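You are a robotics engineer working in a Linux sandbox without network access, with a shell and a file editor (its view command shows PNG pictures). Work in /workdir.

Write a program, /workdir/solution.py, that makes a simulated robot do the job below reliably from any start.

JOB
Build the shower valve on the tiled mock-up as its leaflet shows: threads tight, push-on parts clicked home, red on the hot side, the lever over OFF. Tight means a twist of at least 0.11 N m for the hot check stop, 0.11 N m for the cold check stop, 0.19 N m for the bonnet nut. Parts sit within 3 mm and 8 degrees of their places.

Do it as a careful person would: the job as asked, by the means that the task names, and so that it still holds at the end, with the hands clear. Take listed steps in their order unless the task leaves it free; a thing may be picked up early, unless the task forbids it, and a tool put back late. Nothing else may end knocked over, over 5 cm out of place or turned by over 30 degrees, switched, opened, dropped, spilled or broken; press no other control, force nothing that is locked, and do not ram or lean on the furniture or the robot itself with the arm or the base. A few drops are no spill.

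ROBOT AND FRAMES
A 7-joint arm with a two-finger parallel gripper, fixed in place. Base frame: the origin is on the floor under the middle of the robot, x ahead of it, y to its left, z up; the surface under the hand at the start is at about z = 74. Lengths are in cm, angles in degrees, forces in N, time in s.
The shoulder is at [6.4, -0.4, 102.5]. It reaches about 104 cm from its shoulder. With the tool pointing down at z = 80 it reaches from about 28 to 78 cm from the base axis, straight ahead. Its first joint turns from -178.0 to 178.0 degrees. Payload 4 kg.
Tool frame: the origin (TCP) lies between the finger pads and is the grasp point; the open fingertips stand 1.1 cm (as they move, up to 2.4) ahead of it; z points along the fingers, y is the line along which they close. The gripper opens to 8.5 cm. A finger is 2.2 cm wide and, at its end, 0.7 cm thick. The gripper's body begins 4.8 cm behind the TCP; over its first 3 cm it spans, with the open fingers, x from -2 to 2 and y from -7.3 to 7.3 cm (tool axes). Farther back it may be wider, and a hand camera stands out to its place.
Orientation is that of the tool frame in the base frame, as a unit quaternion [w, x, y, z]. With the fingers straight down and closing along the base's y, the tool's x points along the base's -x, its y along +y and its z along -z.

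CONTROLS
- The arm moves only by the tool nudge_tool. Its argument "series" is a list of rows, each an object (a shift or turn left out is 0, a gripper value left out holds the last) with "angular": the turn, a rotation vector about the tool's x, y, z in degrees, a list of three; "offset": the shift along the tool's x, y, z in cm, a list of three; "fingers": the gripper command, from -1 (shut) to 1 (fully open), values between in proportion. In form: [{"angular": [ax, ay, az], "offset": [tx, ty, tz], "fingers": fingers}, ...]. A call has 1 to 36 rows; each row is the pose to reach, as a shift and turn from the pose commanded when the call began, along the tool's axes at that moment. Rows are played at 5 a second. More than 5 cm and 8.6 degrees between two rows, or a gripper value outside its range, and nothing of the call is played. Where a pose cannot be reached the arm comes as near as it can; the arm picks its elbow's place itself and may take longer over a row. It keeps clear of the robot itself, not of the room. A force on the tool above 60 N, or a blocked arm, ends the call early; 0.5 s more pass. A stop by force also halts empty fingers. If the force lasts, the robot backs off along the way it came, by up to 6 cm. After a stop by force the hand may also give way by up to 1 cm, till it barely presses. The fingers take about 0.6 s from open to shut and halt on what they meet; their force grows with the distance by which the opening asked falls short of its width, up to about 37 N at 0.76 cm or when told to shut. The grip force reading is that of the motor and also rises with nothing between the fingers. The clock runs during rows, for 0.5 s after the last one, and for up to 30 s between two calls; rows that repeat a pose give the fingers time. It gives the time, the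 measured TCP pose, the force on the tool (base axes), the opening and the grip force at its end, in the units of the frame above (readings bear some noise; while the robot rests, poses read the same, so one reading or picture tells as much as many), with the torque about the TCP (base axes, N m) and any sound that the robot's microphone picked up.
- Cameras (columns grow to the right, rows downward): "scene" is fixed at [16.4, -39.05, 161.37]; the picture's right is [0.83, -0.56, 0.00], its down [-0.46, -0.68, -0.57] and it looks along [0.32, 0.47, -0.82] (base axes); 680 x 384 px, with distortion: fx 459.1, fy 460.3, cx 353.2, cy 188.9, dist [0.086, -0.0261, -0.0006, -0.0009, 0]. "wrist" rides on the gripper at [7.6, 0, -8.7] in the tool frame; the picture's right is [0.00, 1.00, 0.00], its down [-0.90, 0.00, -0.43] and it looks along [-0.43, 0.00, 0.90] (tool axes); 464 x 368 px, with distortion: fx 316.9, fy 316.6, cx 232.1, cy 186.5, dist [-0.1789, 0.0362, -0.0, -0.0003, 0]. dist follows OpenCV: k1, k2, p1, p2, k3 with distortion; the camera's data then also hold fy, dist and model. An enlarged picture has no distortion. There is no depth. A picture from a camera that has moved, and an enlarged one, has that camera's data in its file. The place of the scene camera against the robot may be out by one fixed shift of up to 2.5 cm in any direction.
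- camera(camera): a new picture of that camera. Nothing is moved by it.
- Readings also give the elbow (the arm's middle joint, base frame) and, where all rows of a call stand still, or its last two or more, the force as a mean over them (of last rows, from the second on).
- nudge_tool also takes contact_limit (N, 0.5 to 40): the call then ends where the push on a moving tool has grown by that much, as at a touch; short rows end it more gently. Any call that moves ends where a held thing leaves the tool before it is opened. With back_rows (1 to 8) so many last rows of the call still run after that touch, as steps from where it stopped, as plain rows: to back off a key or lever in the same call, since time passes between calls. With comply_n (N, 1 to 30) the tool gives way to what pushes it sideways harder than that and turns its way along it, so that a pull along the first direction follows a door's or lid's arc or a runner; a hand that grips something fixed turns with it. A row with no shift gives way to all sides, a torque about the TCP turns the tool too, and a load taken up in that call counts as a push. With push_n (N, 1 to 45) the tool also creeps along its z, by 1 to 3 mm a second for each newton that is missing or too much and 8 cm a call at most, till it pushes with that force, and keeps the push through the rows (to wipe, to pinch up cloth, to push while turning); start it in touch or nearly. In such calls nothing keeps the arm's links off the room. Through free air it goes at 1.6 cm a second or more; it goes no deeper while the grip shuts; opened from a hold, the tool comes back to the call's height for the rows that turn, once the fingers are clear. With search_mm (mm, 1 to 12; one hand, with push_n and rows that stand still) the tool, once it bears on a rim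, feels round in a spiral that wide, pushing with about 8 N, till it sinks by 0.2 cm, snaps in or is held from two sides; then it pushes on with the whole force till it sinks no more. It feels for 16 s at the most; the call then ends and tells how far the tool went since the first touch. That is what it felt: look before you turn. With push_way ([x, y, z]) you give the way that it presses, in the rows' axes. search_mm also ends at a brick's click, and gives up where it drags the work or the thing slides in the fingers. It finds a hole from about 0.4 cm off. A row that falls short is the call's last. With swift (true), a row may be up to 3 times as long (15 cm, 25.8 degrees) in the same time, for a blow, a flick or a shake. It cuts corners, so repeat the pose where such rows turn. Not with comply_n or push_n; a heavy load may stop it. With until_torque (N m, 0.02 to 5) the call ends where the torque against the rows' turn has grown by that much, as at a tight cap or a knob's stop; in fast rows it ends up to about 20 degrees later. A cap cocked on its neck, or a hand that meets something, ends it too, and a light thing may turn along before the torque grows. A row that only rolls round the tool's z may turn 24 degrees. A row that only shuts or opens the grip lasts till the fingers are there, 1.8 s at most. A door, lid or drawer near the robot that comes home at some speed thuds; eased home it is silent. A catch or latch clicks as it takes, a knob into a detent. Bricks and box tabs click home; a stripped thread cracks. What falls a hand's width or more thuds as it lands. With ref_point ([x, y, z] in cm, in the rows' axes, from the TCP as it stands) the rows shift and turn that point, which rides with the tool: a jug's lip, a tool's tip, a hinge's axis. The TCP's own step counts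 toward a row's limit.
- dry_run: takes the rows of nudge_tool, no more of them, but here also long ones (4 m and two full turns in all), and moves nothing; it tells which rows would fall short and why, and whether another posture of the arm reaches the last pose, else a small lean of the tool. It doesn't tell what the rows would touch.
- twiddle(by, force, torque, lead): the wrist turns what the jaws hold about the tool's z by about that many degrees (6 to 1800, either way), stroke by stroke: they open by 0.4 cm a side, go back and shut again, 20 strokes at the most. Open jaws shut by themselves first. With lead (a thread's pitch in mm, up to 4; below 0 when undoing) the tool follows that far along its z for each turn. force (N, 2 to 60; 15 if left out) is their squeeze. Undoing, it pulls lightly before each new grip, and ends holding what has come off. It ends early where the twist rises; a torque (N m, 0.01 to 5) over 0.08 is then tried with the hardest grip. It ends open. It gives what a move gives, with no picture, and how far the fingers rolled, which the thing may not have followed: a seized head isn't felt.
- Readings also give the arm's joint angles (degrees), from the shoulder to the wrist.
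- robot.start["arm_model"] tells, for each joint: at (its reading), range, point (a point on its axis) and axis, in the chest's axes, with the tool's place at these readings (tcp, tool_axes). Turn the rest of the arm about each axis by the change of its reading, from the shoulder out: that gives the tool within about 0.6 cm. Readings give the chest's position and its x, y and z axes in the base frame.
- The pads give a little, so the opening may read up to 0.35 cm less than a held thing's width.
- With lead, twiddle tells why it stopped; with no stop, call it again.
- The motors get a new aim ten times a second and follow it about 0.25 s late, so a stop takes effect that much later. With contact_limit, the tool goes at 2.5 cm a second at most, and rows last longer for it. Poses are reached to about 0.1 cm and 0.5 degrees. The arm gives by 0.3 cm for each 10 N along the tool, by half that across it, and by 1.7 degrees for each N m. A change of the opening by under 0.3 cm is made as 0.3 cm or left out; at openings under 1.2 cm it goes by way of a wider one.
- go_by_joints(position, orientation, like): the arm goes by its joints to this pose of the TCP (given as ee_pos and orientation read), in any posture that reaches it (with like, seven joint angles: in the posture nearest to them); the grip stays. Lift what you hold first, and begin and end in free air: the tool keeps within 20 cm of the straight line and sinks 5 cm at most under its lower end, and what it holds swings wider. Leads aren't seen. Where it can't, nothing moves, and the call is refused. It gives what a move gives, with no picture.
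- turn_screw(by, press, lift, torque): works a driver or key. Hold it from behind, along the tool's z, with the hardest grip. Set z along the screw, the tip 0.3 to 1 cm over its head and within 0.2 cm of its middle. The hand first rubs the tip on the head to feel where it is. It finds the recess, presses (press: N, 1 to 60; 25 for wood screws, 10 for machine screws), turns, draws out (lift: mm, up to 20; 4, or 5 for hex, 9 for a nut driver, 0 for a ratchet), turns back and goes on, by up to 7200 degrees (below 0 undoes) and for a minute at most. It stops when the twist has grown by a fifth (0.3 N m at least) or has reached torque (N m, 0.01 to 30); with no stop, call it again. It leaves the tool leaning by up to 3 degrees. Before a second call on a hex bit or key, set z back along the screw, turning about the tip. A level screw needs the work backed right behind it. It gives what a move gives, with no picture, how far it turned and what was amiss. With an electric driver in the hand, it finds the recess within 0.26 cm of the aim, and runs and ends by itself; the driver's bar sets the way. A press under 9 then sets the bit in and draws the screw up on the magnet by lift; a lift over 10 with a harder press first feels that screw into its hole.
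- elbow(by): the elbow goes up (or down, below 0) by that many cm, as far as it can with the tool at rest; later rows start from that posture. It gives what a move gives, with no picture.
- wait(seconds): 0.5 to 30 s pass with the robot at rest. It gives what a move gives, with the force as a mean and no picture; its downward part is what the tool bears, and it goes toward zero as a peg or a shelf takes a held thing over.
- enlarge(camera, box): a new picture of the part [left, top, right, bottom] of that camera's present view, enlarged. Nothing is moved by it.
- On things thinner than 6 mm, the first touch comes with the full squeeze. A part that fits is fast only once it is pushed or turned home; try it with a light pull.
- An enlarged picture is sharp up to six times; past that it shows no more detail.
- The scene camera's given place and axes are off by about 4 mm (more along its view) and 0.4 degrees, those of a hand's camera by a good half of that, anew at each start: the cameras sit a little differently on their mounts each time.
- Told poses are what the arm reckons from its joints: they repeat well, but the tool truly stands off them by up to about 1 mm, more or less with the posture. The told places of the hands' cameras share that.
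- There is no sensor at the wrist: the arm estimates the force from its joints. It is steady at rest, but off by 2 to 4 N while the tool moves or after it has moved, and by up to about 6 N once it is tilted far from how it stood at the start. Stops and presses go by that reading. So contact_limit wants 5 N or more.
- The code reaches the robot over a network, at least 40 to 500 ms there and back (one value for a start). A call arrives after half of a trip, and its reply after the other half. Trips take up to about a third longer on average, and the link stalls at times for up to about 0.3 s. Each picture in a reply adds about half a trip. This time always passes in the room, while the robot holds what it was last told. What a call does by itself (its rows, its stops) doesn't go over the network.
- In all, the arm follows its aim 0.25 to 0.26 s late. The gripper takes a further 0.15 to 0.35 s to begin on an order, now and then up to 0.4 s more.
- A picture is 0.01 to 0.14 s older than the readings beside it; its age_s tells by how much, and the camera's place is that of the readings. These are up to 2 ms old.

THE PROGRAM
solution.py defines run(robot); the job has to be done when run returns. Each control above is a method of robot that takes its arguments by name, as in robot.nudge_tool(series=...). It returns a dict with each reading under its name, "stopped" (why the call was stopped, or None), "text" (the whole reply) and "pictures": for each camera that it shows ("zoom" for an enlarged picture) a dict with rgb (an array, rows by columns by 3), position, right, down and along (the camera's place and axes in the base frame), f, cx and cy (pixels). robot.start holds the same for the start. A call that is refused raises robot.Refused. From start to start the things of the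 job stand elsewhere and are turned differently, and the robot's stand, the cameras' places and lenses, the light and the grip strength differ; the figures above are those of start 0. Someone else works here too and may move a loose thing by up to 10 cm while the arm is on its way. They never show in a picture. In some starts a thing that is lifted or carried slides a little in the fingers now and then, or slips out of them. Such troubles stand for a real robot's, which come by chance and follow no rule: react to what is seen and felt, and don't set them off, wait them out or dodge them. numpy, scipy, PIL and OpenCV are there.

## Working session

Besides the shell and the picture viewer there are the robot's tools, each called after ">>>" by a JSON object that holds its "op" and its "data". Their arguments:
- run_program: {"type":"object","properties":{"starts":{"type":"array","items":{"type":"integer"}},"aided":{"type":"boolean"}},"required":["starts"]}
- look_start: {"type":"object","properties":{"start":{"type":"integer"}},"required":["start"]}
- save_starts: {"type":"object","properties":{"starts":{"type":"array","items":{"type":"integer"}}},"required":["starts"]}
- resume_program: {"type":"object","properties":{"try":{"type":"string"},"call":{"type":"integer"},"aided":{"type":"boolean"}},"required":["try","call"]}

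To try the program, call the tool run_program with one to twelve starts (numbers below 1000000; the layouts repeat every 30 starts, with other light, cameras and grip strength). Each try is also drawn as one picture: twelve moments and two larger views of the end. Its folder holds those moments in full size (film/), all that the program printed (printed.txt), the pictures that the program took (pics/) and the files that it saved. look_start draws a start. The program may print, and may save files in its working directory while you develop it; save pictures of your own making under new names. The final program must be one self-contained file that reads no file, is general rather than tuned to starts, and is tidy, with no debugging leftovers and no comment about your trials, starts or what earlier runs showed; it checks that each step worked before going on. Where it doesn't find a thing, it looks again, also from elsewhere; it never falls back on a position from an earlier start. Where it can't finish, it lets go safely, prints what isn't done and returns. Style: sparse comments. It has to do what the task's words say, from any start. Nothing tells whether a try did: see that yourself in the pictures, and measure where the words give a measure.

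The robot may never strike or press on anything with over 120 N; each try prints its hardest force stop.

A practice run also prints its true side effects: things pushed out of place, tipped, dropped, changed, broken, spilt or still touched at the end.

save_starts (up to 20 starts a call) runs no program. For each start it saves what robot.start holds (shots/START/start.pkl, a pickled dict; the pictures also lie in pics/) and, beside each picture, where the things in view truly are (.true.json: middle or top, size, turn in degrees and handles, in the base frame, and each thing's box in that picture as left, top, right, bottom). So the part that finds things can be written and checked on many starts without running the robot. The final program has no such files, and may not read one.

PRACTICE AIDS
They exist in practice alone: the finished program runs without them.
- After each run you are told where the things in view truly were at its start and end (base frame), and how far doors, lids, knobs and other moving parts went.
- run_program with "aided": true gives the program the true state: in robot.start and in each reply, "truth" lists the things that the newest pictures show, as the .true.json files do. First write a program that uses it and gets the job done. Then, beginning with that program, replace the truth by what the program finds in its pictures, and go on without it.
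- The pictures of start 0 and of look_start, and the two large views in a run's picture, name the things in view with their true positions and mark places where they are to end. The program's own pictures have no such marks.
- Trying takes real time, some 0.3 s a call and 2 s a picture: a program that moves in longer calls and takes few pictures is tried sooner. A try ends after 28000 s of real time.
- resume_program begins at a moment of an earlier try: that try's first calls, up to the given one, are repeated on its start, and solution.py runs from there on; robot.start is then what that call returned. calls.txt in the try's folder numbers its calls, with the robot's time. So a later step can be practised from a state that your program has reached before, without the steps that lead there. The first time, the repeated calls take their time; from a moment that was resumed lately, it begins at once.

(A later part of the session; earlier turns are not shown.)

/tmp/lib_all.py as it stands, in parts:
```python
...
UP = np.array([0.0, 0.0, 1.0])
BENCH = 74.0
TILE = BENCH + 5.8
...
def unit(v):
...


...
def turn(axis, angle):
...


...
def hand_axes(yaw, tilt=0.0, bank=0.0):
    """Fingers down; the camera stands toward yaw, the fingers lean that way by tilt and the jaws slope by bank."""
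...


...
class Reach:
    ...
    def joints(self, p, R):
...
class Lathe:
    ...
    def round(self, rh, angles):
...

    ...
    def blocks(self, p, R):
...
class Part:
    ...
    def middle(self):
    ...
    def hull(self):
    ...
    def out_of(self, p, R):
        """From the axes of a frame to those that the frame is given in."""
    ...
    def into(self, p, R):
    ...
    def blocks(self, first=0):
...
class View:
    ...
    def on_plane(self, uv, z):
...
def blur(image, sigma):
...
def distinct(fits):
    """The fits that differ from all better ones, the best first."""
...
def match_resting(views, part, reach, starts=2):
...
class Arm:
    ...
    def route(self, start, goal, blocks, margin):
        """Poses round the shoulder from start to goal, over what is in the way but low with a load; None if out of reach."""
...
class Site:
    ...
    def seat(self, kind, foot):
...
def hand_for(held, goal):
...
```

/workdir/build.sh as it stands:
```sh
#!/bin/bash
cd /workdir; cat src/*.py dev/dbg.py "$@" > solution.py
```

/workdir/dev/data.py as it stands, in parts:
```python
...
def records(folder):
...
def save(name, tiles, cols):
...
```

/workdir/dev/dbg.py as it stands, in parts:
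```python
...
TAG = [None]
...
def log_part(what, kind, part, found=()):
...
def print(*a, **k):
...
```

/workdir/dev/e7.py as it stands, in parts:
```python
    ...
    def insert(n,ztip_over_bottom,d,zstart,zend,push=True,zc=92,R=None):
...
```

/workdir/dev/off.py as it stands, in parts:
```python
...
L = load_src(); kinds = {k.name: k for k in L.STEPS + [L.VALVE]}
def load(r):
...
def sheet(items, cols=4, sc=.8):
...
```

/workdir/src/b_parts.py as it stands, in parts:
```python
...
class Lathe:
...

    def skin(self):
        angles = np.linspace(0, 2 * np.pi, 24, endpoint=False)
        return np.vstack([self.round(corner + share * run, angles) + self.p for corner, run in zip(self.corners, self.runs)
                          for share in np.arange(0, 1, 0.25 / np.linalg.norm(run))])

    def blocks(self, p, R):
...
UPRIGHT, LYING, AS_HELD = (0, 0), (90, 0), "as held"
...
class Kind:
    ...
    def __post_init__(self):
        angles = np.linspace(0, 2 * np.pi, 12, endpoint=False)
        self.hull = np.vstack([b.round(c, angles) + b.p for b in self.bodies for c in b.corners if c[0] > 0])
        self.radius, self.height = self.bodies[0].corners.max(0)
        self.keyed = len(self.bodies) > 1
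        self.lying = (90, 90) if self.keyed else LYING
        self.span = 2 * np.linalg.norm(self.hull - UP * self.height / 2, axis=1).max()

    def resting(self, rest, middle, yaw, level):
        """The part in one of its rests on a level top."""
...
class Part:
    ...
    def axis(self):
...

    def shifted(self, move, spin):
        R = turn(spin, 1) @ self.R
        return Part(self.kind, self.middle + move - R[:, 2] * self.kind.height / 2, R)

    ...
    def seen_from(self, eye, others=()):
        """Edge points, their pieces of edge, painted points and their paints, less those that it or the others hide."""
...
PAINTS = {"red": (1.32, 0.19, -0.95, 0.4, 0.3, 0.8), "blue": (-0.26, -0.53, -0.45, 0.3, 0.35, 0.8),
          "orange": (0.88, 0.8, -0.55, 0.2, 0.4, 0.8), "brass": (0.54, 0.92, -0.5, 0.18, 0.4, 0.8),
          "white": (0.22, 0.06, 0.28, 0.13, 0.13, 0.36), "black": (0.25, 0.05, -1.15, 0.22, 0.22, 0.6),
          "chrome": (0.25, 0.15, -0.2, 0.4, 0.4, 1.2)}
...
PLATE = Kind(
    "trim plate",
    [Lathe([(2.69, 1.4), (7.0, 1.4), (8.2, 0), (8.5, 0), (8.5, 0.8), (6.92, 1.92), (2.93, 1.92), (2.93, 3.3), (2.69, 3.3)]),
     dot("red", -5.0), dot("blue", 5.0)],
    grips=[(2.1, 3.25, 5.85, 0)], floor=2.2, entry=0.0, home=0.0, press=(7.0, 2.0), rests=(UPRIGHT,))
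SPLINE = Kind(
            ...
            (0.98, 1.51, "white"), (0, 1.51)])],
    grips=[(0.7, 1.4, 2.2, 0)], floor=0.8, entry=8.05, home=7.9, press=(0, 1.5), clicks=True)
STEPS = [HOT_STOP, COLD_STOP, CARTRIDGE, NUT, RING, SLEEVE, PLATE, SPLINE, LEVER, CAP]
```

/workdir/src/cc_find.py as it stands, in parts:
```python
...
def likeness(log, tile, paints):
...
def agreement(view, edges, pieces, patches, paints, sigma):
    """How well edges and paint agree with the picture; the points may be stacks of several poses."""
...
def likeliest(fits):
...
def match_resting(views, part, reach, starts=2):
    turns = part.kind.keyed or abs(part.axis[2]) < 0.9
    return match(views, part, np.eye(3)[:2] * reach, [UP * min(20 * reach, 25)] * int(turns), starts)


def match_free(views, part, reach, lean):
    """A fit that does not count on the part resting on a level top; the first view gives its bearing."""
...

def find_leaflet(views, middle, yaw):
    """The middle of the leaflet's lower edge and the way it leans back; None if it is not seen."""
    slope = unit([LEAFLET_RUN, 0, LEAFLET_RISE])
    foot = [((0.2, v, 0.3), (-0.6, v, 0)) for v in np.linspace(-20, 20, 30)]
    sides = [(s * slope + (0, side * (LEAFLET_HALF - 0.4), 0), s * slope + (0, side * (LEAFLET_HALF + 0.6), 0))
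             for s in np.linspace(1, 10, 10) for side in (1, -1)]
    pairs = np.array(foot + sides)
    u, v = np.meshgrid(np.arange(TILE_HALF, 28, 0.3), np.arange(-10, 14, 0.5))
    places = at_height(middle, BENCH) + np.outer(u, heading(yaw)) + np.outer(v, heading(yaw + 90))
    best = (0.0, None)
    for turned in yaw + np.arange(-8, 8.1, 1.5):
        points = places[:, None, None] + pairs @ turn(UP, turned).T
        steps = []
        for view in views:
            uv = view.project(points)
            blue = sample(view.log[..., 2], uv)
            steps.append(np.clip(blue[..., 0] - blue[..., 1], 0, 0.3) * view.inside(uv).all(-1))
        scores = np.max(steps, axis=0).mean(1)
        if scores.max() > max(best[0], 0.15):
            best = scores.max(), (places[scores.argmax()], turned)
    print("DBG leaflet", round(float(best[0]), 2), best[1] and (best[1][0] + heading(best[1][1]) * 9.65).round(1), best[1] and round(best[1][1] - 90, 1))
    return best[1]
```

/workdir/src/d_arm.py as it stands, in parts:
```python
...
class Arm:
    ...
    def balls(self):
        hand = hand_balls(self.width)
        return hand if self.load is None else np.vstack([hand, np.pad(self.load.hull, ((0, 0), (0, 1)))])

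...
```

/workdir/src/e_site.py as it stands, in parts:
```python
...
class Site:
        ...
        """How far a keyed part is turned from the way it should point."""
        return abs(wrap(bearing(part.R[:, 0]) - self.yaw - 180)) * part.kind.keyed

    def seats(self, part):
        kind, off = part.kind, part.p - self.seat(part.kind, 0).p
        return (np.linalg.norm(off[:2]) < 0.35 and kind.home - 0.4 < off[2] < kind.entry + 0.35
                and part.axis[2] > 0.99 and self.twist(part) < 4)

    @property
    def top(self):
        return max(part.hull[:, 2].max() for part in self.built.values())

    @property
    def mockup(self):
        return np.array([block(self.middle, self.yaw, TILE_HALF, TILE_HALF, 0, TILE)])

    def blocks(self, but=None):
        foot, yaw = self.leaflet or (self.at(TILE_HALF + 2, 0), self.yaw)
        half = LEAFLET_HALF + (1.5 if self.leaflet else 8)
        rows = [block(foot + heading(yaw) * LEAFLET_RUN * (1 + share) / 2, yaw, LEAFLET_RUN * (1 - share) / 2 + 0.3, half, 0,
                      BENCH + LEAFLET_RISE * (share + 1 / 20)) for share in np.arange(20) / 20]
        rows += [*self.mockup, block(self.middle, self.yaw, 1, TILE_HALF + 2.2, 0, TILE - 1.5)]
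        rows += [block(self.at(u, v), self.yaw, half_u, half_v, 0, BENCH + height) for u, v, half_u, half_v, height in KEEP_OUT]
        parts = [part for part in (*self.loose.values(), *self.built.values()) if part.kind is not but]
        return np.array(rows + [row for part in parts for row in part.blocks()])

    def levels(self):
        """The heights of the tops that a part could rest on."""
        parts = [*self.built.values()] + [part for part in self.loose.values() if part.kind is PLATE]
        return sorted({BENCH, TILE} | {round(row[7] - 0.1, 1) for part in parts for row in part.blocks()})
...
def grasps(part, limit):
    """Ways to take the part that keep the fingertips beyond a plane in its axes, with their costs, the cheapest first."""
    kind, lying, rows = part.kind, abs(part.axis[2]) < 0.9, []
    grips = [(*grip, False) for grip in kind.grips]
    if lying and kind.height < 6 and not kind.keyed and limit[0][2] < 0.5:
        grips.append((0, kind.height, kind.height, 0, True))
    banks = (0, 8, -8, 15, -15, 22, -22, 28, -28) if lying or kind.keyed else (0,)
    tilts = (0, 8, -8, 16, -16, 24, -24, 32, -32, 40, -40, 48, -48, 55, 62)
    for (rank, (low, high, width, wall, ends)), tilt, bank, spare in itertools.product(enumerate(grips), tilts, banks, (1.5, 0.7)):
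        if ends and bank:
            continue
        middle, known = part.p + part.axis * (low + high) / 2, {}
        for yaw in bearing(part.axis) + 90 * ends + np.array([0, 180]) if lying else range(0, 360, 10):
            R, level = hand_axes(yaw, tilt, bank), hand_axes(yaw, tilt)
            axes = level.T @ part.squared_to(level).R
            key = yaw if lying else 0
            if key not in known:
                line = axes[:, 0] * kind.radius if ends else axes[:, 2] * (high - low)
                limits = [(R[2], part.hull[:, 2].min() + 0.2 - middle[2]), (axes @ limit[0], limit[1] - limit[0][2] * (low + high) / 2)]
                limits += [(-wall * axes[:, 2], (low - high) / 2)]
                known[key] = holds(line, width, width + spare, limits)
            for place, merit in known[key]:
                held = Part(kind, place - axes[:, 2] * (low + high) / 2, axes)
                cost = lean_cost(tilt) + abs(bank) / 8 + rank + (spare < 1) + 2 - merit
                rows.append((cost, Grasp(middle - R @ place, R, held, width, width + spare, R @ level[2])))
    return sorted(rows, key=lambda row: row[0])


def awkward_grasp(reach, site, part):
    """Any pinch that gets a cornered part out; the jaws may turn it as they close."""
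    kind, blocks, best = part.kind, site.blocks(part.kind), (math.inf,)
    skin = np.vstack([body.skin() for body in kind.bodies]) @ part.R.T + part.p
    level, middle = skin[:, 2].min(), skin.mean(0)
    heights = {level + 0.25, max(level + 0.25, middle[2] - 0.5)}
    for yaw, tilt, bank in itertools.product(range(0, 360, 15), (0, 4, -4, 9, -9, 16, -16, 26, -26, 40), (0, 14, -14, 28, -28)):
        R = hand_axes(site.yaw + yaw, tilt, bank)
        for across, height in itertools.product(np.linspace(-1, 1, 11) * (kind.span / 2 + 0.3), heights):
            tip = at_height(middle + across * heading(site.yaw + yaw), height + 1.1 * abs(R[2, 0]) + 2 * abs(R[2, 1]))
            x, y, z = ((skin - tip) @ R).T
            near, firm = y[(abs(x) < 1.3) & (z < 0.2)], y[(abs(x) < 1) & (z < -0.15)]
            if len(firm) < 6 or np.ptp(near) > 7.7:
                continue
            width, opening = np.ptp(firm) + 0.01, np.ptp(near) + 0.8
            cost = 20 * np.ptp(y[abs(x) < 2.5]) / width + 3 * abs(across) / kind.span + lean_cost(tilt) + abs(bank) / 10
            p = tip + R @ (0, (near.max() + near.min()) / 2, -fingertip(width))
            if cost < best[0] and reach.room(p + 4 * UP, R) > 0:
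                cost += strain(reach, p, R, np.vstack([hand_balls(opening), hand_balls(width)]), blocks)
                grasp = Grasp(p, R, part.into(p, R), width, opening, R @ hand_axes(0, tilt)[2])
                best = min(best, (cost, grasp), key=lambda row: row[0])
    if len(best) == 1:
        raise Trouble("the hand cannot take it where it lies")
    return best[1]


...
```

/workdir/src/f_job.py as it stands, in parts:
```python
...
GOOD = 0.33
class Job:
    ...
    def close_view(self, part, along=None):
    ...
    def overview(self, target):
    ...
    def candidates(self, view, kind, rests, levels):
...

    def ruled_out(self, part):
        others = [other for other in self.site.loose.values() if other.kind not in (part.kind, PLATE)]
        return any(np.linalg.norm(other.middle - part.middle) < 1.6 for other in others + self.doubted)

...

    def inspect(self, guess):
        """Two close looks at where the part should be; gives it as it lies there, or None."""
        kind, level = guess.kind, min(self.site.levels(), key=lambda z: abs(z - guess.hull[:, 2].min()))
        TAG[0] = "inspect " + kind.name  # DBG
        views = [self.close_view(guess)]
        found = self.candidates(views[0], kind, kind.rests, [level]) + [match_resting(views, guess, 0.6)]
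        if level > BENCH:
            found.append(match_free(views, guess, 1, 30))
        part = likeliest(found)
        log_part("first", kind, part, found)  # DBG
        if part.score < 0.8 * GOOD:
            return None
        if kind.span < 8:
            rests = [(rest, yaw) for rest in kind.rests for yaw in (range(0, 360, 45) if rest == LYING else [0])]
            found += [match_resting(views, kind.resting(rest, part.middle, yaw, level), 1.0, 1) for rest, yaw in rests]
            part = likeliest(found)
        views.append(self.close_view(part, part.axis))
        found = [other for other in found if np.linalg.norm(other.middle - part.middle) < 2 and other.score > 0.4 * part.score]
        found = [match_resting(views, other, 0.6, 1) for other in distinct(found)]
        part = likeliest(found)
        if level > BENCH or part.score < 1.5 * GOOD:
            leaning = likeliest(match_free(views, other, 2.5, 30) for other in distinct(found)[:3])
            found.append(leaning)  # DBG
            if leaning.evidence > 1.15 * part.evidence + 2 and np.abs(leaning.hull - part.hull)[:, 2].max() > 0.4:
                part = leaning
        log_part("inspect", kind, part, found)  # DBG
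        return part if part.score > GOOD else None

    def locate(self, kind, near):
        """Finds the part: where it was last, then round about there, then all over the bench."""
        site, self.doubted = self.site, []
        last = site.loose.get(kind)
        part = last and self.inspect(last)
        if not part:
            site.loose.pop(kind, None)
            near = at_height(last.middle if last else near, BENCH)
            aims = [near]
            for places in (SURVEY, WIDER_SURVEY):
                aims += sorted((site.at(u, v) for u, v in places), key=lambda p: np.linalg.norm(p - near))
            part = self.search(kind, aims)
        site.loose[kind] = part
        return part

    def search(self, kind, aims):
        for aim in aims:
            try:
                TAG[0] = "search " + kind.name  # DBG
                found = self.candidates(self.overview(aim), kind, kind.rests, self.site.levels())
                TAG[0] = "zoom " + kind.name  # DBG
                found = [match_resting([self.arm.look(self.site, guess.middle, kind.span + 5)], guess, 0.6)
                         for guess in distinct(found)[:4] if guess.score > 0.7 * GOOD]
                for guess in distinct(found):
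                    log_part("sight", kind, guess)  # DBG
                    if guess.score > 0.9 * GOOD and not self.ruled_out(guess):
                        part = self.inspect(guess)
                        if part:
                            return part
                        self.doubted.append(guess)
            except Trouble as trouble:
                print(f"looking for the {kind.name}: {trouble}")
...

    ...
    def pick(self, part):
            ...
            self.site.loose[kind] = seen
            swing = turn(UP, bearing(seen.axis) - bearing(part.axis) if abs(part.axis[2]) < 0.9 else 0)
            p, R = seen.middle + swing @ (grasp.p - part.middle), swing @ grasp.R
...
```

```bash
cd /workdir && grep "^[#*]" runs/021_start4/trace.txt | awk '/DBG == index/{f=1} f' | grep -v "first\|push" | cut -c1-200 | head -70
```

```text
# DBG == index cap 1302.5
* inspect index cap 0.76/18.3 at [ 46.16 -22.82  74.76] tip 0 yaw 0 others [(3,0.28,-1,0)] | true ([46.1, -22.8, 74.7], 85.0, 0)
* hover index cap 0.76/9.3 at [ 46.16 -22.81  74.76] tip 0 yaw 0 | true ([46.1, -22.8, 74.7], 85.0, 0)
# index cap: the part slipped out of the fingers
* sight index cap 0.38/2.7 at [ 49.74 -18.89  74.76] tip 0 yaw 0 | true ([49.7, -18.8, 74.9], 111.0, 51)
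* inspect index cap 0.37/6.9 at [ 49.46 -19.14  75.34] tip 136 yaw 50 others [(4,0.33,1,0),(2,0.26,-1,0)] | true ([49.7, -18.8, 74.9], 111.0, 51)
* hover index cap 0.17/-1.0 at [ 49.49 -19.2   75.34] tip 136 yaw 63 | true ([49.7, -18.8, 74.9], 111.0, 51)
# index cap: it is not where it was
* inspect index cap 0.37/6.4 at [ 49.51 -19.17  75.34] tip 136 yaw 54 others [(6,0.37,-1,0),(5,0.36,1,0),(-1,0.19,-1,0),(-2,0.17,0,-150)] | true ([49.7, -18.8, 74.9], 111.0, 51)
* hover index cap 0.14/-1.4 at [ 49.45 -19.21  75.34] tip 136 yaw 63 | true ([49.7, -18.8, 74.9], 111.0, 51)
# index cap: it is not where it was
* inspect index cap 0.35/5.7 at [ 49.51 -19.15  75.34] tip 136 yaw 57 others [(6,0.35,-1,0),(2,0.27,1,0),(-2,0.18,0,-120),(-2,0.18,-1,0)] | true ([49.7, -18.8, 74.9], 111.0, 51)
* hover index cap 0.18/-0.8 at [ 49.45 -19.18  75.34] tip 136 yaw 63 | true ([49.7, -18.8, 74.9], 111.0, 51)
# index cap: it is not where it was
* inspect index cap 0.37/6.4 at [ 49.51 -19.14  75.34] tip 136 yaw 58 others [(6,0.37,-1,0),(2,0.29,1,0),(0,0.21,0,-120),(-1,0.2,-1,0)] | true ([49.7, -18.8, 74.9], 111.0, 51)
* hover index cap 0.18/-0.7 at [ 49.48 -19.17  75.34] tip 136 yaw 63 | true ([49.7, -18.8, 74.9], 111.0, 51)
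# index cap: it is not where it was
* inspect index cap 0.37/6.6 at [ 49.51 -19.13  75.34] tip 136 yaw 54 others [(7,0.37,-1,0),(5,0.37,1,0),(-1,0.21,-1,0),(-2,0.18,0,-120)] | true ([49.7, -18.8, 74.9], 111.0, 51)
* hover index cap 0.14/-1.4 at [ 49.46 -19.2   75.34] tip 136 yaw 63 | true ([49.7, -18.8, 74.9], 111.0, 51)
# index cap: it is not where it was
* inspect index cap 0.34/5.3 at [ 49.5  -19.15  75.34] tip 136 yaw 56 others [(5,0.34,-1,0),(2,0.28,1,0),(-1,0.2,-1,0),(-2,0.17,0,0)] | true ([49.7, -18.8, 74.9], 111.0, 51)
* hover index cap 0.17/-0.9 at [ 49.46 -19.2   75.34] tip 136 yaw 62 | true ([49.7, -18.8, 74.9], 111.0, 51)
# index cap: it is not where it was
* inspect index cap 0.74/18.7 at [ 49.78 -18.78  74.9 ] tip 51 yaw -124 others [(7,0.39,-1,0),(5,0.38,1,0),(1,0.23,-1,0),(-1,0.19,0,-120)] | true ([49.7, -18.8, 74.9], 111.0, 51)
* hover index cap 0.80/9.9 at [ 49.81 -18.72  74.9 ] tip 51 yaw -125 | true ([49.7, -18.8, 74.9], 111.0, 51)
* held index cap 0.32/1.6 d [-0.06  0.03  0.03] w [0.  0.2 0. ] 0.32/1.6 d [-0.01  0.03 -0.04] w [0.  0.1 0. ] at [59.88  7.95 90.12] | true ([60.0, 8.0, 90.2], 42.0, 1)
# DBG short 0.18 
# DBG touch 8.18
# DBG foot 8.03
# The valve is built.
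```

```bash
cd /workdir && python3 dev/sv.py 4 0.9 021_start7:43+,44,45,50 021_start8:41+,42,43,44,46+,47+ 021_start4:0 >/dev/null; ls runs/021_start8 runs/021_start8/film; grep -n "79[0-9]\.\|80[0-5]\." runs/021_start8/calls.txt | cut -c1-400 | head -8; grep -h "push\|foot\|touch" runs/021_start9/trace.txt | tail -22 | cut -c1-150
```

```text
runs/021_start8:
calls.txt
film
film.png
fits.pkl
mock.pkl
pics
printed.txt
solution.py
trace.txt
views.pkl

runs/021_start8/film:
00_0s.png
01_24s.png
02_45s.png
03_98s.png
04_129s.png
05_152s.png
06_270s.png
07_388s.png
08_486s.png
09_660s.png
10_775s.png
11_933s.png
275:275 791.4 s nudge_tool
276:276 793.2 s nudge_tool
277:277 798.2 s nudge_tool
278:278 800.3 s nudge_tool
279:279 801.9 s nudge_tool
280:280 802.9 s nudge_tool
281:281 804.9 s nudge_tool
# DBG touch -0.05
  805.4 nudge 5 {'push_n': 10} [59.99, -2.06, 83.31] [0.1, 0.3, -0.0] F [-2.4, -0.3, 10.7] w 7.12 j [-7, 44, -7, 84, 6, 53, -2] 
# DBG push 10 [59.99, -2.06, 83.31] [-2.4, -0.3, 10.7] 
  807.0 nudge 5 {'push_n': 20} [60.0, -1.94, 83.4] [0.2, 0.7, -0.1] F [-3.8, 2.6, 20.5] w 6.84 j [-6, 43, -7, 84, 6, 52, -3] 
# DBG push 20 [60.0, -1.94, 83.4] [-3.8, 2.6, 20.5] 
# DBG foot -0.0
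# DBG touch 5.23
  879.5 nudge 5 {'push_n': 15} [59.89, -2.02, 89.48] [74.6, 0.2, -0.5] F [-1.2, 0.6, 14.1] w 0.0 j [11, 39, 23, 81, -16, 62, 89] ['heard: snap']
# DBG push 15 [59.89, -2.02, 89.48] [-1.2, 0.6, 14.1] heard: snap
# DBG foot 5.09
# DBG touch 5.15
  950.9 nudge 5 {'push_n': 15} [59.95, -2.03, 90.91] [-0.3, 0.6, 0.0] F [-3.8, -0.4, 15.2] w 1.6 j [-3, 38, -2, 79, 1, 63, 1] 
# DBG push 15 [59.95, -2.03, 90.91] [-3.8, -0.4, 15.2] 
  952.4 nudge 5 {'push_n': 25} [59.9, -2.01, 90.84] [-0.3, 0.8, 0.0] F [-4.8, -0.5, 24.2] w 1.6 j [-3, 37, -2, 79, 1, 62, 1] ['heard: snap']
# DBG push 25 [59.9, -2.01, 90.84] [-4.8, -0.5, 24.2] heard: snap
# DBG foot 5.04
# DBG touch 8.16
  1001.6 nudge 5 {'push_n': 15} [60.03, -2.07, 91.82] [-0.0, 0.8, -0.1] F [-0.7, -0.2, 14.2] w 0.0 j [-1, 37, 3, 78, -2, 64, 4] 
# DBG push 15 [60.03, -2.07, 91.82] [-0.7, -0.2, 14.2] 
  1003.1 nudge 5 {'push_n': 25} [59.99, -2.06, 91.69] [0.0, 1.0, 0.1] F [-1.9, -0.7, 25.0] w 0.0 j [-1, 37, 2, 79, -2, 63, 4] ['heard: snap']
# DBG push 25 [59.99, -2.06, 91.69] [-1.9, -0.7, 25.0] heard: snap
# DBG foot 8.0
```

View /workdir/pics/m.png

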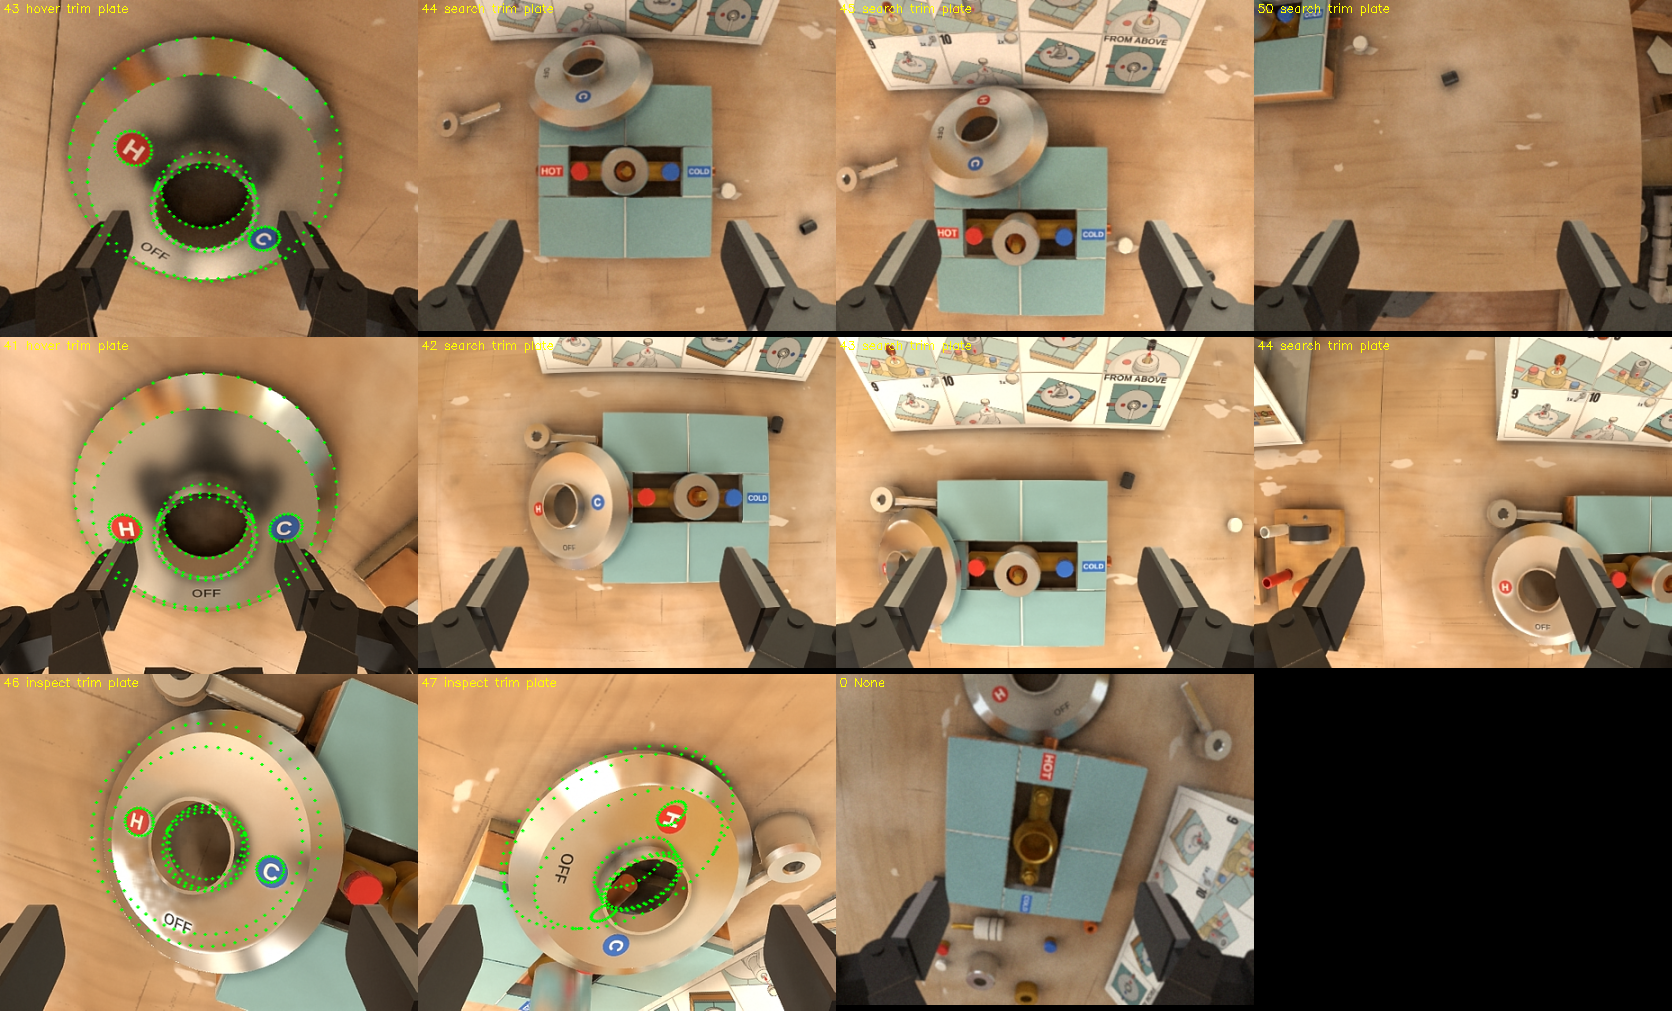

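```bash
cd /workdir && cat > dev/g7.py <<'EOF'
from off import *
for r, i, p, yaw in (('021_start7', 43, [43.39, 26.3, 80.61], 19.9), ('021_start8', 41, [61.88, -10.75, 80.69], -10), ('021_start9', None, None, None)):
    if i is None: continue
    views, F = load(r); site = views[i].site; s = r.split('start')[1]
    start = pickle.load(open(f'shots/{s}/start.pkl', 'rb'))
    class Rb: pass
    rb = Rb(); rb.start = start; arm = L.Arm(rb)
    arm.p, arm.R = np.array(p), L.hand_axes(yaw); arm.reply = dict(start, gripper_width=5.85); arm.reply['joint angles'] = arm.reach.joints(arm.p, arm.R).tolist()
    part = [f for f in F if f[0] == i][-1][2]; arm.load = part.into(arm.p - L.UP * 2.5, arm.R); site.loose.pop(L.PLATE)
    goal = site.seat(L.PLATE, 0); gp, gR = L.hand_for(arm.load, goal); gp = gp + L.UP * (site.top + 1 - L.TILE)
    poses = arm.route((arm.p, arm.R), (gp, gR), site.blocks(), .9)
    a = np.linspace(0, 6.28, 100); rim = np.column_stack([8.5 * np.cos(a), 8.5 * np.sin(a), 0 * a])
    print(r, 'stem top', round(site.top, 2), [(round(float(np.linalg.norm((q := arm.load.out_of(*pose)).p[:2] - site.middle[:2])), 1), round(float(q.p[2]), 1)) for pose in poses])
EOF
python3 dev/g7.py
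```

```text
021_start7 stem top 86.46 [(32.9, 76.5), (31.2, 76.5), (29.6, 76.5), (27.9, 77.7), (26.2, 79.2), (24.5, 80.7), (22.7, 80.7), (21.0, 80.7), (19.2, 81.8), (17.3, 83.3), (15.5, 84.8), (13.6, 85.3), (11.7, 85.3), (9.8, 85.4), (7.9, 85.5), (6.0, 86.0), (4.0, 87.5), (2.0, 87.5), (0.0, 87.5), (0.0, 87.5)]
021_start8 stem top 86.46 [(26.9, 79.2), (25.2, 80.7), (23.5, 80.7), (21.7, 80.7), (20.0, 80.7), (18.2, 82.2), (16.5, 83.7), (14.7, 85.2), (12.9, 85.3), (11.1, 85.3), (9.2, 85.5), (7.4, 85.5), (5.6, 86.0), (3.7, 87.5), (1.9, 87.5), (0.0, 87.5), (0.0, 87.5)]
```

```bash
cd /workdir && python3 - <<'EOF'
def sub(path, *pairs):
    s = open(path).read()
    for a, b in zip(pairs[::2], pairs[1::2]):
        assert s.count(a) == 1, (path, a, s.count(a))
        s = s.replace(a, b)
    open(path, 'w').write(s)
open('dev/ed.py', 'w').write('''def sub(path, *pairs):
    s = open(path).read()
    for a, b in zip(pairs[::2], pairs[1::2]):
        assert s.count(a) == 1, (path, a, s.count(a))
        s = s.replace(a, b)
    open(path, 'w').write(s)
''')
sub('src/b_parts.py',
'''    def skin(self):
        angles = np.linspace(0, 2 * np.pi, 24, endpoint=False)
        return np.vstack([self.round(corner + share * run, angles) + self.p for corner, run in zip(self.corners, self.runs)
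                          for share in np.arange(0, 1, 0.25 / np.linalg.norm(run))])
''',
'''    def skin(self, spacing):
        rings = [corner + share * run for corner, run in zip(self.corners, self.runs)
                 for share in np.arange(0, 1, spacing / np.linalg.norm(run))]
        return np.vstack([self.round(ring, np.linspace(0, 2 * np.pi, int(9 + 6 * ring[0] / spacing))) for ring in rings]) + self.p
''',
'''        self.span = 2 * np.linalg.norm(self.hull - UP * self.height / 2, axis=1).max()
''',
'''        self.span = 2 * np.linalg.norm(self.hull - UP * self.height / 2, axis=1).max()
        self.skin = np.vstack([body.skin(min(self.span / 12, 0.8)) for body in self.bodies])
''',
'''    def shifted(self, move, spin):''',
'''    @property
    def skin(self):
        return self.kind.skin @ self.R.T + self.p

    @property
    def slanted(self):
        return abs(self.axis[2]) < 0.995

    @property
    def leans(self):
        """Whether it lies in none of its rests."""
        return all(abs(math.cos(math.radians(tip)) - self.axis[2]) > 1e-6 for tip, _ in self.kind.rests)

    def shifted(self, move, spin):''',
"grips=[(2.1, 3.25, 5.85, 0)]", "grips=[(2.1, 3.25, 5.85, -1)]",
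"floor=0.8, entry=8.05, home=7.9, press=(0, 1.5), clicks=True)", "floor=0.8, entry=8.15, home=8.0, press=(0, 1.5), clicks=True,\n    rests=(UPRIGHT, (180, 0), (51, 0), LYING))")
sub('src/d_arm.py', "np.pad(self.load.hull, ((0, 0), (0, 1)))", "np.pad(self.load.skin, ((0, 0), (0, 1)))")
sub('src/e_site.py',
'''    skin = np.vstack([body.skin() for body in kind.bodies]) @ part.R.T + part.p
''', '''    skin = part.skin
''',
"kind, lying, rows = part.kind, abs(part.axis[2]) < 0.9, []", "kind, slanted, rows = part.kind, part.slanted, []",
"if lying and kind.height < 6 and", "if abs(part.axis[2]) < 0.2 and kind.height < 6 and",
"if lying or kind.keyed else (0,)", "if slanted or kind.keyed else (0,)",
"np.array([0, 180]) if lying else range", "np.array([0, 180]) if slanted else range",
"key = yaw if lying else 0", "key = yaw if slanted else 0")
sub('src/cc_find.py',
'''    turns = part.kind.keyed or abs(part.axis[2]) < 0.9
''', '''    turns = part.kind.keyed or part.slanted
''',
'''def find_leaflet(''',
'''def leaning_plates(view):
    """Fits of the trim plate at any slant, from the red and blue spots that could be its dots."""
    pixel, rays, fits = view.pixel(view.on_plane(view.middle, TILE)), [], []
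    for paint in ("red", "blue"):
        like = blur(likeness(view.log, view.site.tile, list(PAINTS).index(paint)), 0.6 / pixel)
        spots = np.argwhere((like == ndimage.maximum_filter(like, 9)) & (like > 0.15))
        spots = spots[np.argsort(-like[tuple(spots.T)])[:6], ::-1]
        rays.append([unit(view.on_plane(uv, TILE) - view.origin) for uv in spots])
    outline = PLATE.resting(UPRIGHT, np.zeros(3), 0, 0).seen_from(1000 * UP)
    (red_dot, blue_dot), none = (body.p for body in PLATE.bodies[1:]), np.zeros(0)
    for red, blue in itertools.product(*rays):
        poses = []
        for ratio, roll in itertools.product(np.geomspace(0.75, 1.33, 35), range(-48, 49, 4)):
            y = blue * ratio - red
            x = unit(np.cross(y, UP))
            R = np.column_stack([x, unit(y), np.cross(x, unit(y))]) @ turn([0, 1, 0], roll)
            p = view.origin + red * np.linalg.norm(blue_dot - red_dot) / max(np.linalg.norm(y), 0.01) - R @ red_dot
            if R[2, 2] > 0.6 and BENCH - 1 < p[2] - PLATE.radius * math.hypot(*R[:2, 2]) < TILE + 6:
                poses.append((p, R.T))
        if poses:
            places, turns = map(np.array, zip(*poses))
            merits = agreement(view, outline[0] @ turns + places[:, None], outline[1] @ turns, none, none, 0.18 / pixel)
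            fits.append((merits.max(), Part(PLATE, places[merits.argmax()], turns[merits.argmax()].T)))
    return [match_free([view], part, 1, 5) for _, part in sorted(fits, key=lambda fit: -fit[0])[:2]]


def find_leaflet(''')
EOF
cat > dev/g8.py <<'EOF'
from off import *
import time
items = []
for r, ids in (('021_start7', (41, 44, 45, 47)), ('021_start8', (42, 43, 44, 46, 47))):
    views, F = load(r); recs = records('runs/' + r)
    for i in ids:
        t0 = time.time(); fs = L.leaning_plates(views[i]); t = [t for t in recs[i]['truth'] or [] if 'plate' in t['name']]
        print(r, i, [(round(f.score, 2), f.middle.round(2), round(np.degrees(np.arccos(f.axis[2])))) for f in fs], t and (t[0]['centre'], t[0]['tilt']), round(time.time() - t0, 1))
        items.append((views[i], L.likeliest(fs) if fs else None, str(i)))
sheet(items, 5, .7)
EOF
python3 dev/g8.py
```

```text
021_start7 41 [(0.73, array([43.37, 26.36, 75.65]), 0)] ([43.4, 26.3, 75.6], 0) 0.6
021_start7 44 [(0.22, array([60.06, -1.96, 83.01]), 10), (0.16, array([59.86, -3.13, 91.3 ]), 50)] ([73.0, 3.0, 79.5], 29) 1.9
021_start7 45 [(0.19, array([60.24, -2.05, 83.16]), 42), (0.14, array([62.48, -1.75, 89.37]), 52)] ([73.0, 3.0, 79.5], 29) 1.9
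021_start7 47 [(0.08, array([65.12,  3.88, 82.63]), 49)] ([73.0, 3.0, 79.5], 29) 0.7
021_start8 42 [(0.54, array([ 65.34, -24.97,  79.02]), 28), (0.22, array([ 56.03, -36.24,  84.98]), 26)] ([65.4, -25.0, 79.3], 27) 1.6
021_start8 43 [(0.2, array([ 55.55, -37.61,  85.18]), 20), (0.15, array([ 55.59, -41.19,  92.47]), 49)] ([65.4, -25.0, 79.3], 27) 1.4
021_start8 44 [] ([65.4, -25.0, 79.3], 27) 0.0
021_start8 46 [(0.75, array([ 65.33, -24.95,  79.22]), 27)] ([65.4, -25.0, 79.3], 27) 0.6
021_start8 47 [(0.85, array([ 65.32, -25.09,  79.29]), 27)] ([65.4, -25.0, 79.3], 27) 0.5
```

```bash
cd /workdir && cat > dev/g9.py <<'EOF'
from off import *
views, F = load('021_start7'); tiles = []
for i in (44, 45):
    v = views[i]; pixel = v.pixel(v.on_plane(v.middle, L.TILE))
    ls = [L.blur(L.likeness(v.log, v.site.tile, k), 0.6 / pixel) for k in (0, 1)]
    tiles += [cv2.resize(v.rgb.astype(np.uint8)[:260, 60:360], None, fx=2, fy=2), cv2.resize((np.dstack([ls[0], 0 * ls[0], ls[1]]) * 500).clip(0, 255).astype(np.uint8)[:260, 60:360], None, fx=2, fy=2)]
    for like in ls:
        spots = np.argwhere((like == L.ndimage.maximum_filter(like, 9)) & (like > 0.08)); print([(int(b), int(a), round(float(like[a, b]), 2)) for a, b in spots])
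save('pics/m.png', tiles, 2)
EOF
python3 dev/g9.py
```

```text
[(154, 190, 0.26), (179, 190, 0.81)]
[(183, 109, 0.25), (247, 125, 0.09), (151, 148, 0.09), (210, 148, 0.1), (183, 153, 0.1), (281, 190, 0.78), (313, 190, 0.49), (217, 232, 0.09), (244, 232, 0.1), (300, 233, 0.09)]
[(164, 112, 0.14), (130, 260, 0.19), (153, 262, 0.79)]
[(155, 183, 0.28), (214, 205, 0.1), (189, 220, 0.08), (287, 260, 0.46), (253, 263, 0.79), (220, 302, 0.08)]
```

View /workdir/pics/m.png

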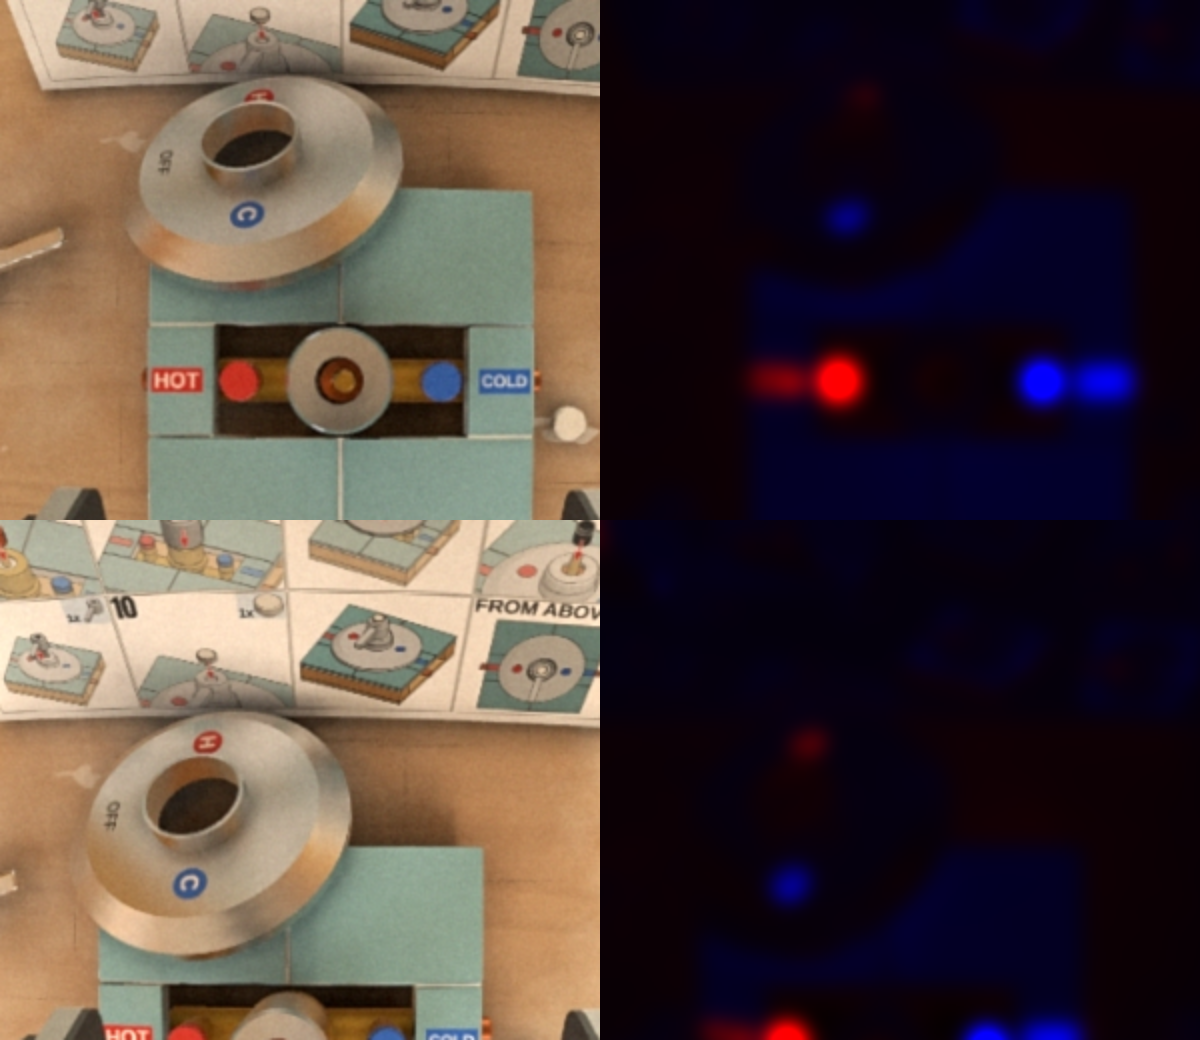

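```bash
cd /workdir && python3 - <<'EOF'
import sys; sys.path.insert(0, 'dev')
from ed import sub
sub('src/cc_find.py',
'''    for paint in ("red", "blue"):
        like = blur(likeness(view.log, view.site.tile, list(PAINTS).index(paint)), 0.6 / pixel)
        spots = np.argwhere((like == ndimage.maximum_filter(like, 9)) & (like > 0.15))
''', '''    for colour, other in ((0, 1), (2, 0)):
        tint = view.log[..., colour] - view.log[..., other]
        like = blur(tint, 0.6 / pixel) - blur(tint, 1.2 / pixel)
        spots = np.argwhere((like == ndimage.maximum_filter(like, 9)) & (like > 0.05))
''', "[:6], ::-1]", "[:7], ::-1]")
EOF
python3 dev/g8.py
```

```text
021_start7 41 [(0.74, array([43.37, 26.36, 75.65]), 0), (0.12, array([45.03, 27.51, 81.23]), 30)] ([43.4, 26.3, 75.6], 0) 2.6
021_start7 44 [(0.23, array([60.18, -1.85, 82.68]), 13), (0.03, array([61.01, -3.79, 80.81]), 49)] ([73.0, 3.0, 79.5], 29) 5.3
021_start7 45 [(0.37, array([73.11,  3.11, 79.27]), 29), (0.23, array([60.7 , -2.21, 84.02]), 19)] ([73.0, 3.0, 79.5], 29) 5.1
021_start7 47 [(0.35, array([73.11,  3.05, 79.42]), 29), (0.08, array([71.09, 10.29, 90.88]), 49)] ([73.0, 3.0, 79.5], 29) 4.6
021_start8 42 [(0.53, array([ 65.33, -24.97,  79.11]), 28), (0.23, array([ 56.01, -36.2 ,  85.08]), 25)] ([65.4, -25.0, 79.3], 27) 5.1
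021_start8 43 [(0.22, array([ 55.49, -37.53,  84.82]), 21), (0.22, array([ 52.27, -39.8 ,  82.39]), 49)] ([65.4, -25.0, 79.3], 27) 5.1
021_start8 44 [(0.03, array([91.24, -2.86, 79.5 ]), 44), (0.12, array([ 66.49, -23.11,  87.33]), 58)] ([65.4, -25.0, 79.3], 27) 4.3
021_start8 46 [(0.75, array([ 65.33, -24.95,  79.22]), 27), (0.12, array([ 65.97, -26.2 ,  88.67]), 43)] ([65.4, -25.0, 79.3], 27) 5.1
021_start8 47 [(0.85, array([ 65.32, -25.09,  79.29]), 27), (0.29, array([ 69.21, -32.66,  80.29]), 32)] ([65.4, -25.0, 79.3], 27) 4.8
```

```bash
cd /workdir && python3 - <<'EOF'
import sys; sys.path.insert(0, 'dev')
from ed import sub
s = open('src/f_job.py').read()
old = s[s.index('    def inspect('):s.index('    def locate(')]
new = '''    def inspect(self, guess):
        """Two close looks at where the part should be; gives it as it lies there, or None."""
        kind, level = guess.kind, min(self.site.levels(), key=lambda z: abs(z - guess.hull[:, 2].min()))
        TAG[0] = "inspect " + kind.name  # DBG
        views = [self.close_view(guess)]

        def turned(part, rests, step):
            return [match_resting(views, kind.resting(rest, part.middle, yaw, level), 1.0, 1)
                    for rest in rests if kind.span < 8 for yaw in range(0, 360, step if rest[0] % 180 else 360)]

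        found = self.all_candidates(views[0], kind, [level]) + [match_resting(views, guess, 0.6)]
        if level > BENCH or guess.leans:
            found.append(match_free(views, guess, 1, 30))
        part = likeliest(found)
        log_part("first", kind, part, found)  # DBG
        if part.score < 0.8 * GOOD:
            return None
        found += turned(part, kind.rests, 45)
        part = likeliest(found)
        views.append(self.close_view(part, part.axis))
        found = [other for other in found if np.linalg.norm(other.middle - part.middle) < 2 and other.score > 0.4 * part.score]
        found = [match_resting(views, other, 0.6, 1) for other in distinct(found)]
        part = likeliest(found)
        if level > BENCH or part.leans or part.score < 1.5 * GOOD:
            found += turned(part, [(tip, 0) for tip in (30, 60, 120, 150)], 60)
            leaning = likeliest(match_free(views, other, 2.5, 30) for other in distinct(found)[:3])
            found.append(leaning)  # DBG
            if part.leans or leaning.evidence > 1.15 * part.evidence + 2 and np.abs(leaning.hull - part.hull)[:, 2].max() > 0.4:
                part = leaning
        log_part("inspect", kind, part, found)  # DBG
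        return part if part.score > GOOD * (1.2 if part.leans else 1) else None

'''
open('src/f_job.py', 'w').write(s.replace(old, new))
sub('src/f_job.py',
'''    def ruled_out(''', '''    def all_candidates(self, view, kind, levels):
        found = self.candidates(view, kind, kind.rests, levels)
        if kind is PLATE and all(part.score < 1.5 * GOOD for part in found):
            found += leaning_plates(view)
        return found

    def ruled_out(''',
"found = self.candidates(self.overview(aim), kind, kind.rests, self.site.levels())", "found = self.all_candidates(self.overview(aim), kind, self.site.levels())",
"if abs(part.axis[2]) < 0.9 else 0)", "if part.slanted else 0)")
EOF
grep -n "close_view(part, part.axis)\|along" src/e_site.py | head; ./build.sh; grep -n "79[0-9]\.\|80[0-9]\." runs/021_start8/calls.txt | head -8;  grep -n " 74[0-9]\." runs/021_start7/calls.txt
```

```text
5:# Beyond the work place: u, v, half the extent along each, and the height that is kept clear of.
96:def vantage(reach, site, target, distance, along=None):
97:    """A pose of the open hand from which the camera sees the target: from above, or slanting along a way."""
105:        wish = abs(slant - 15) / 25 if along is None else 5 * abs(abs(sight @ along) - 0.65)
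275:275 791.4 s nudge_tool
276:276 793.2 s nudge_tool
277:277 798.2 s nudge_tool
278:278 800.3 s nudge_tool
279:279 801.9 s nudge_tool
280:280 802.9 s nudge_tool
281:281 804.9 s nudge_tool
282:282 806.8 s nudge_tool
283:283 743.2 s nudge_tool
284:284 744.6 s nudge_tool
285:285 746.7 s nudge_tool
286:286 748.3 s nudge_tool
287:287 748.4 s camera
```

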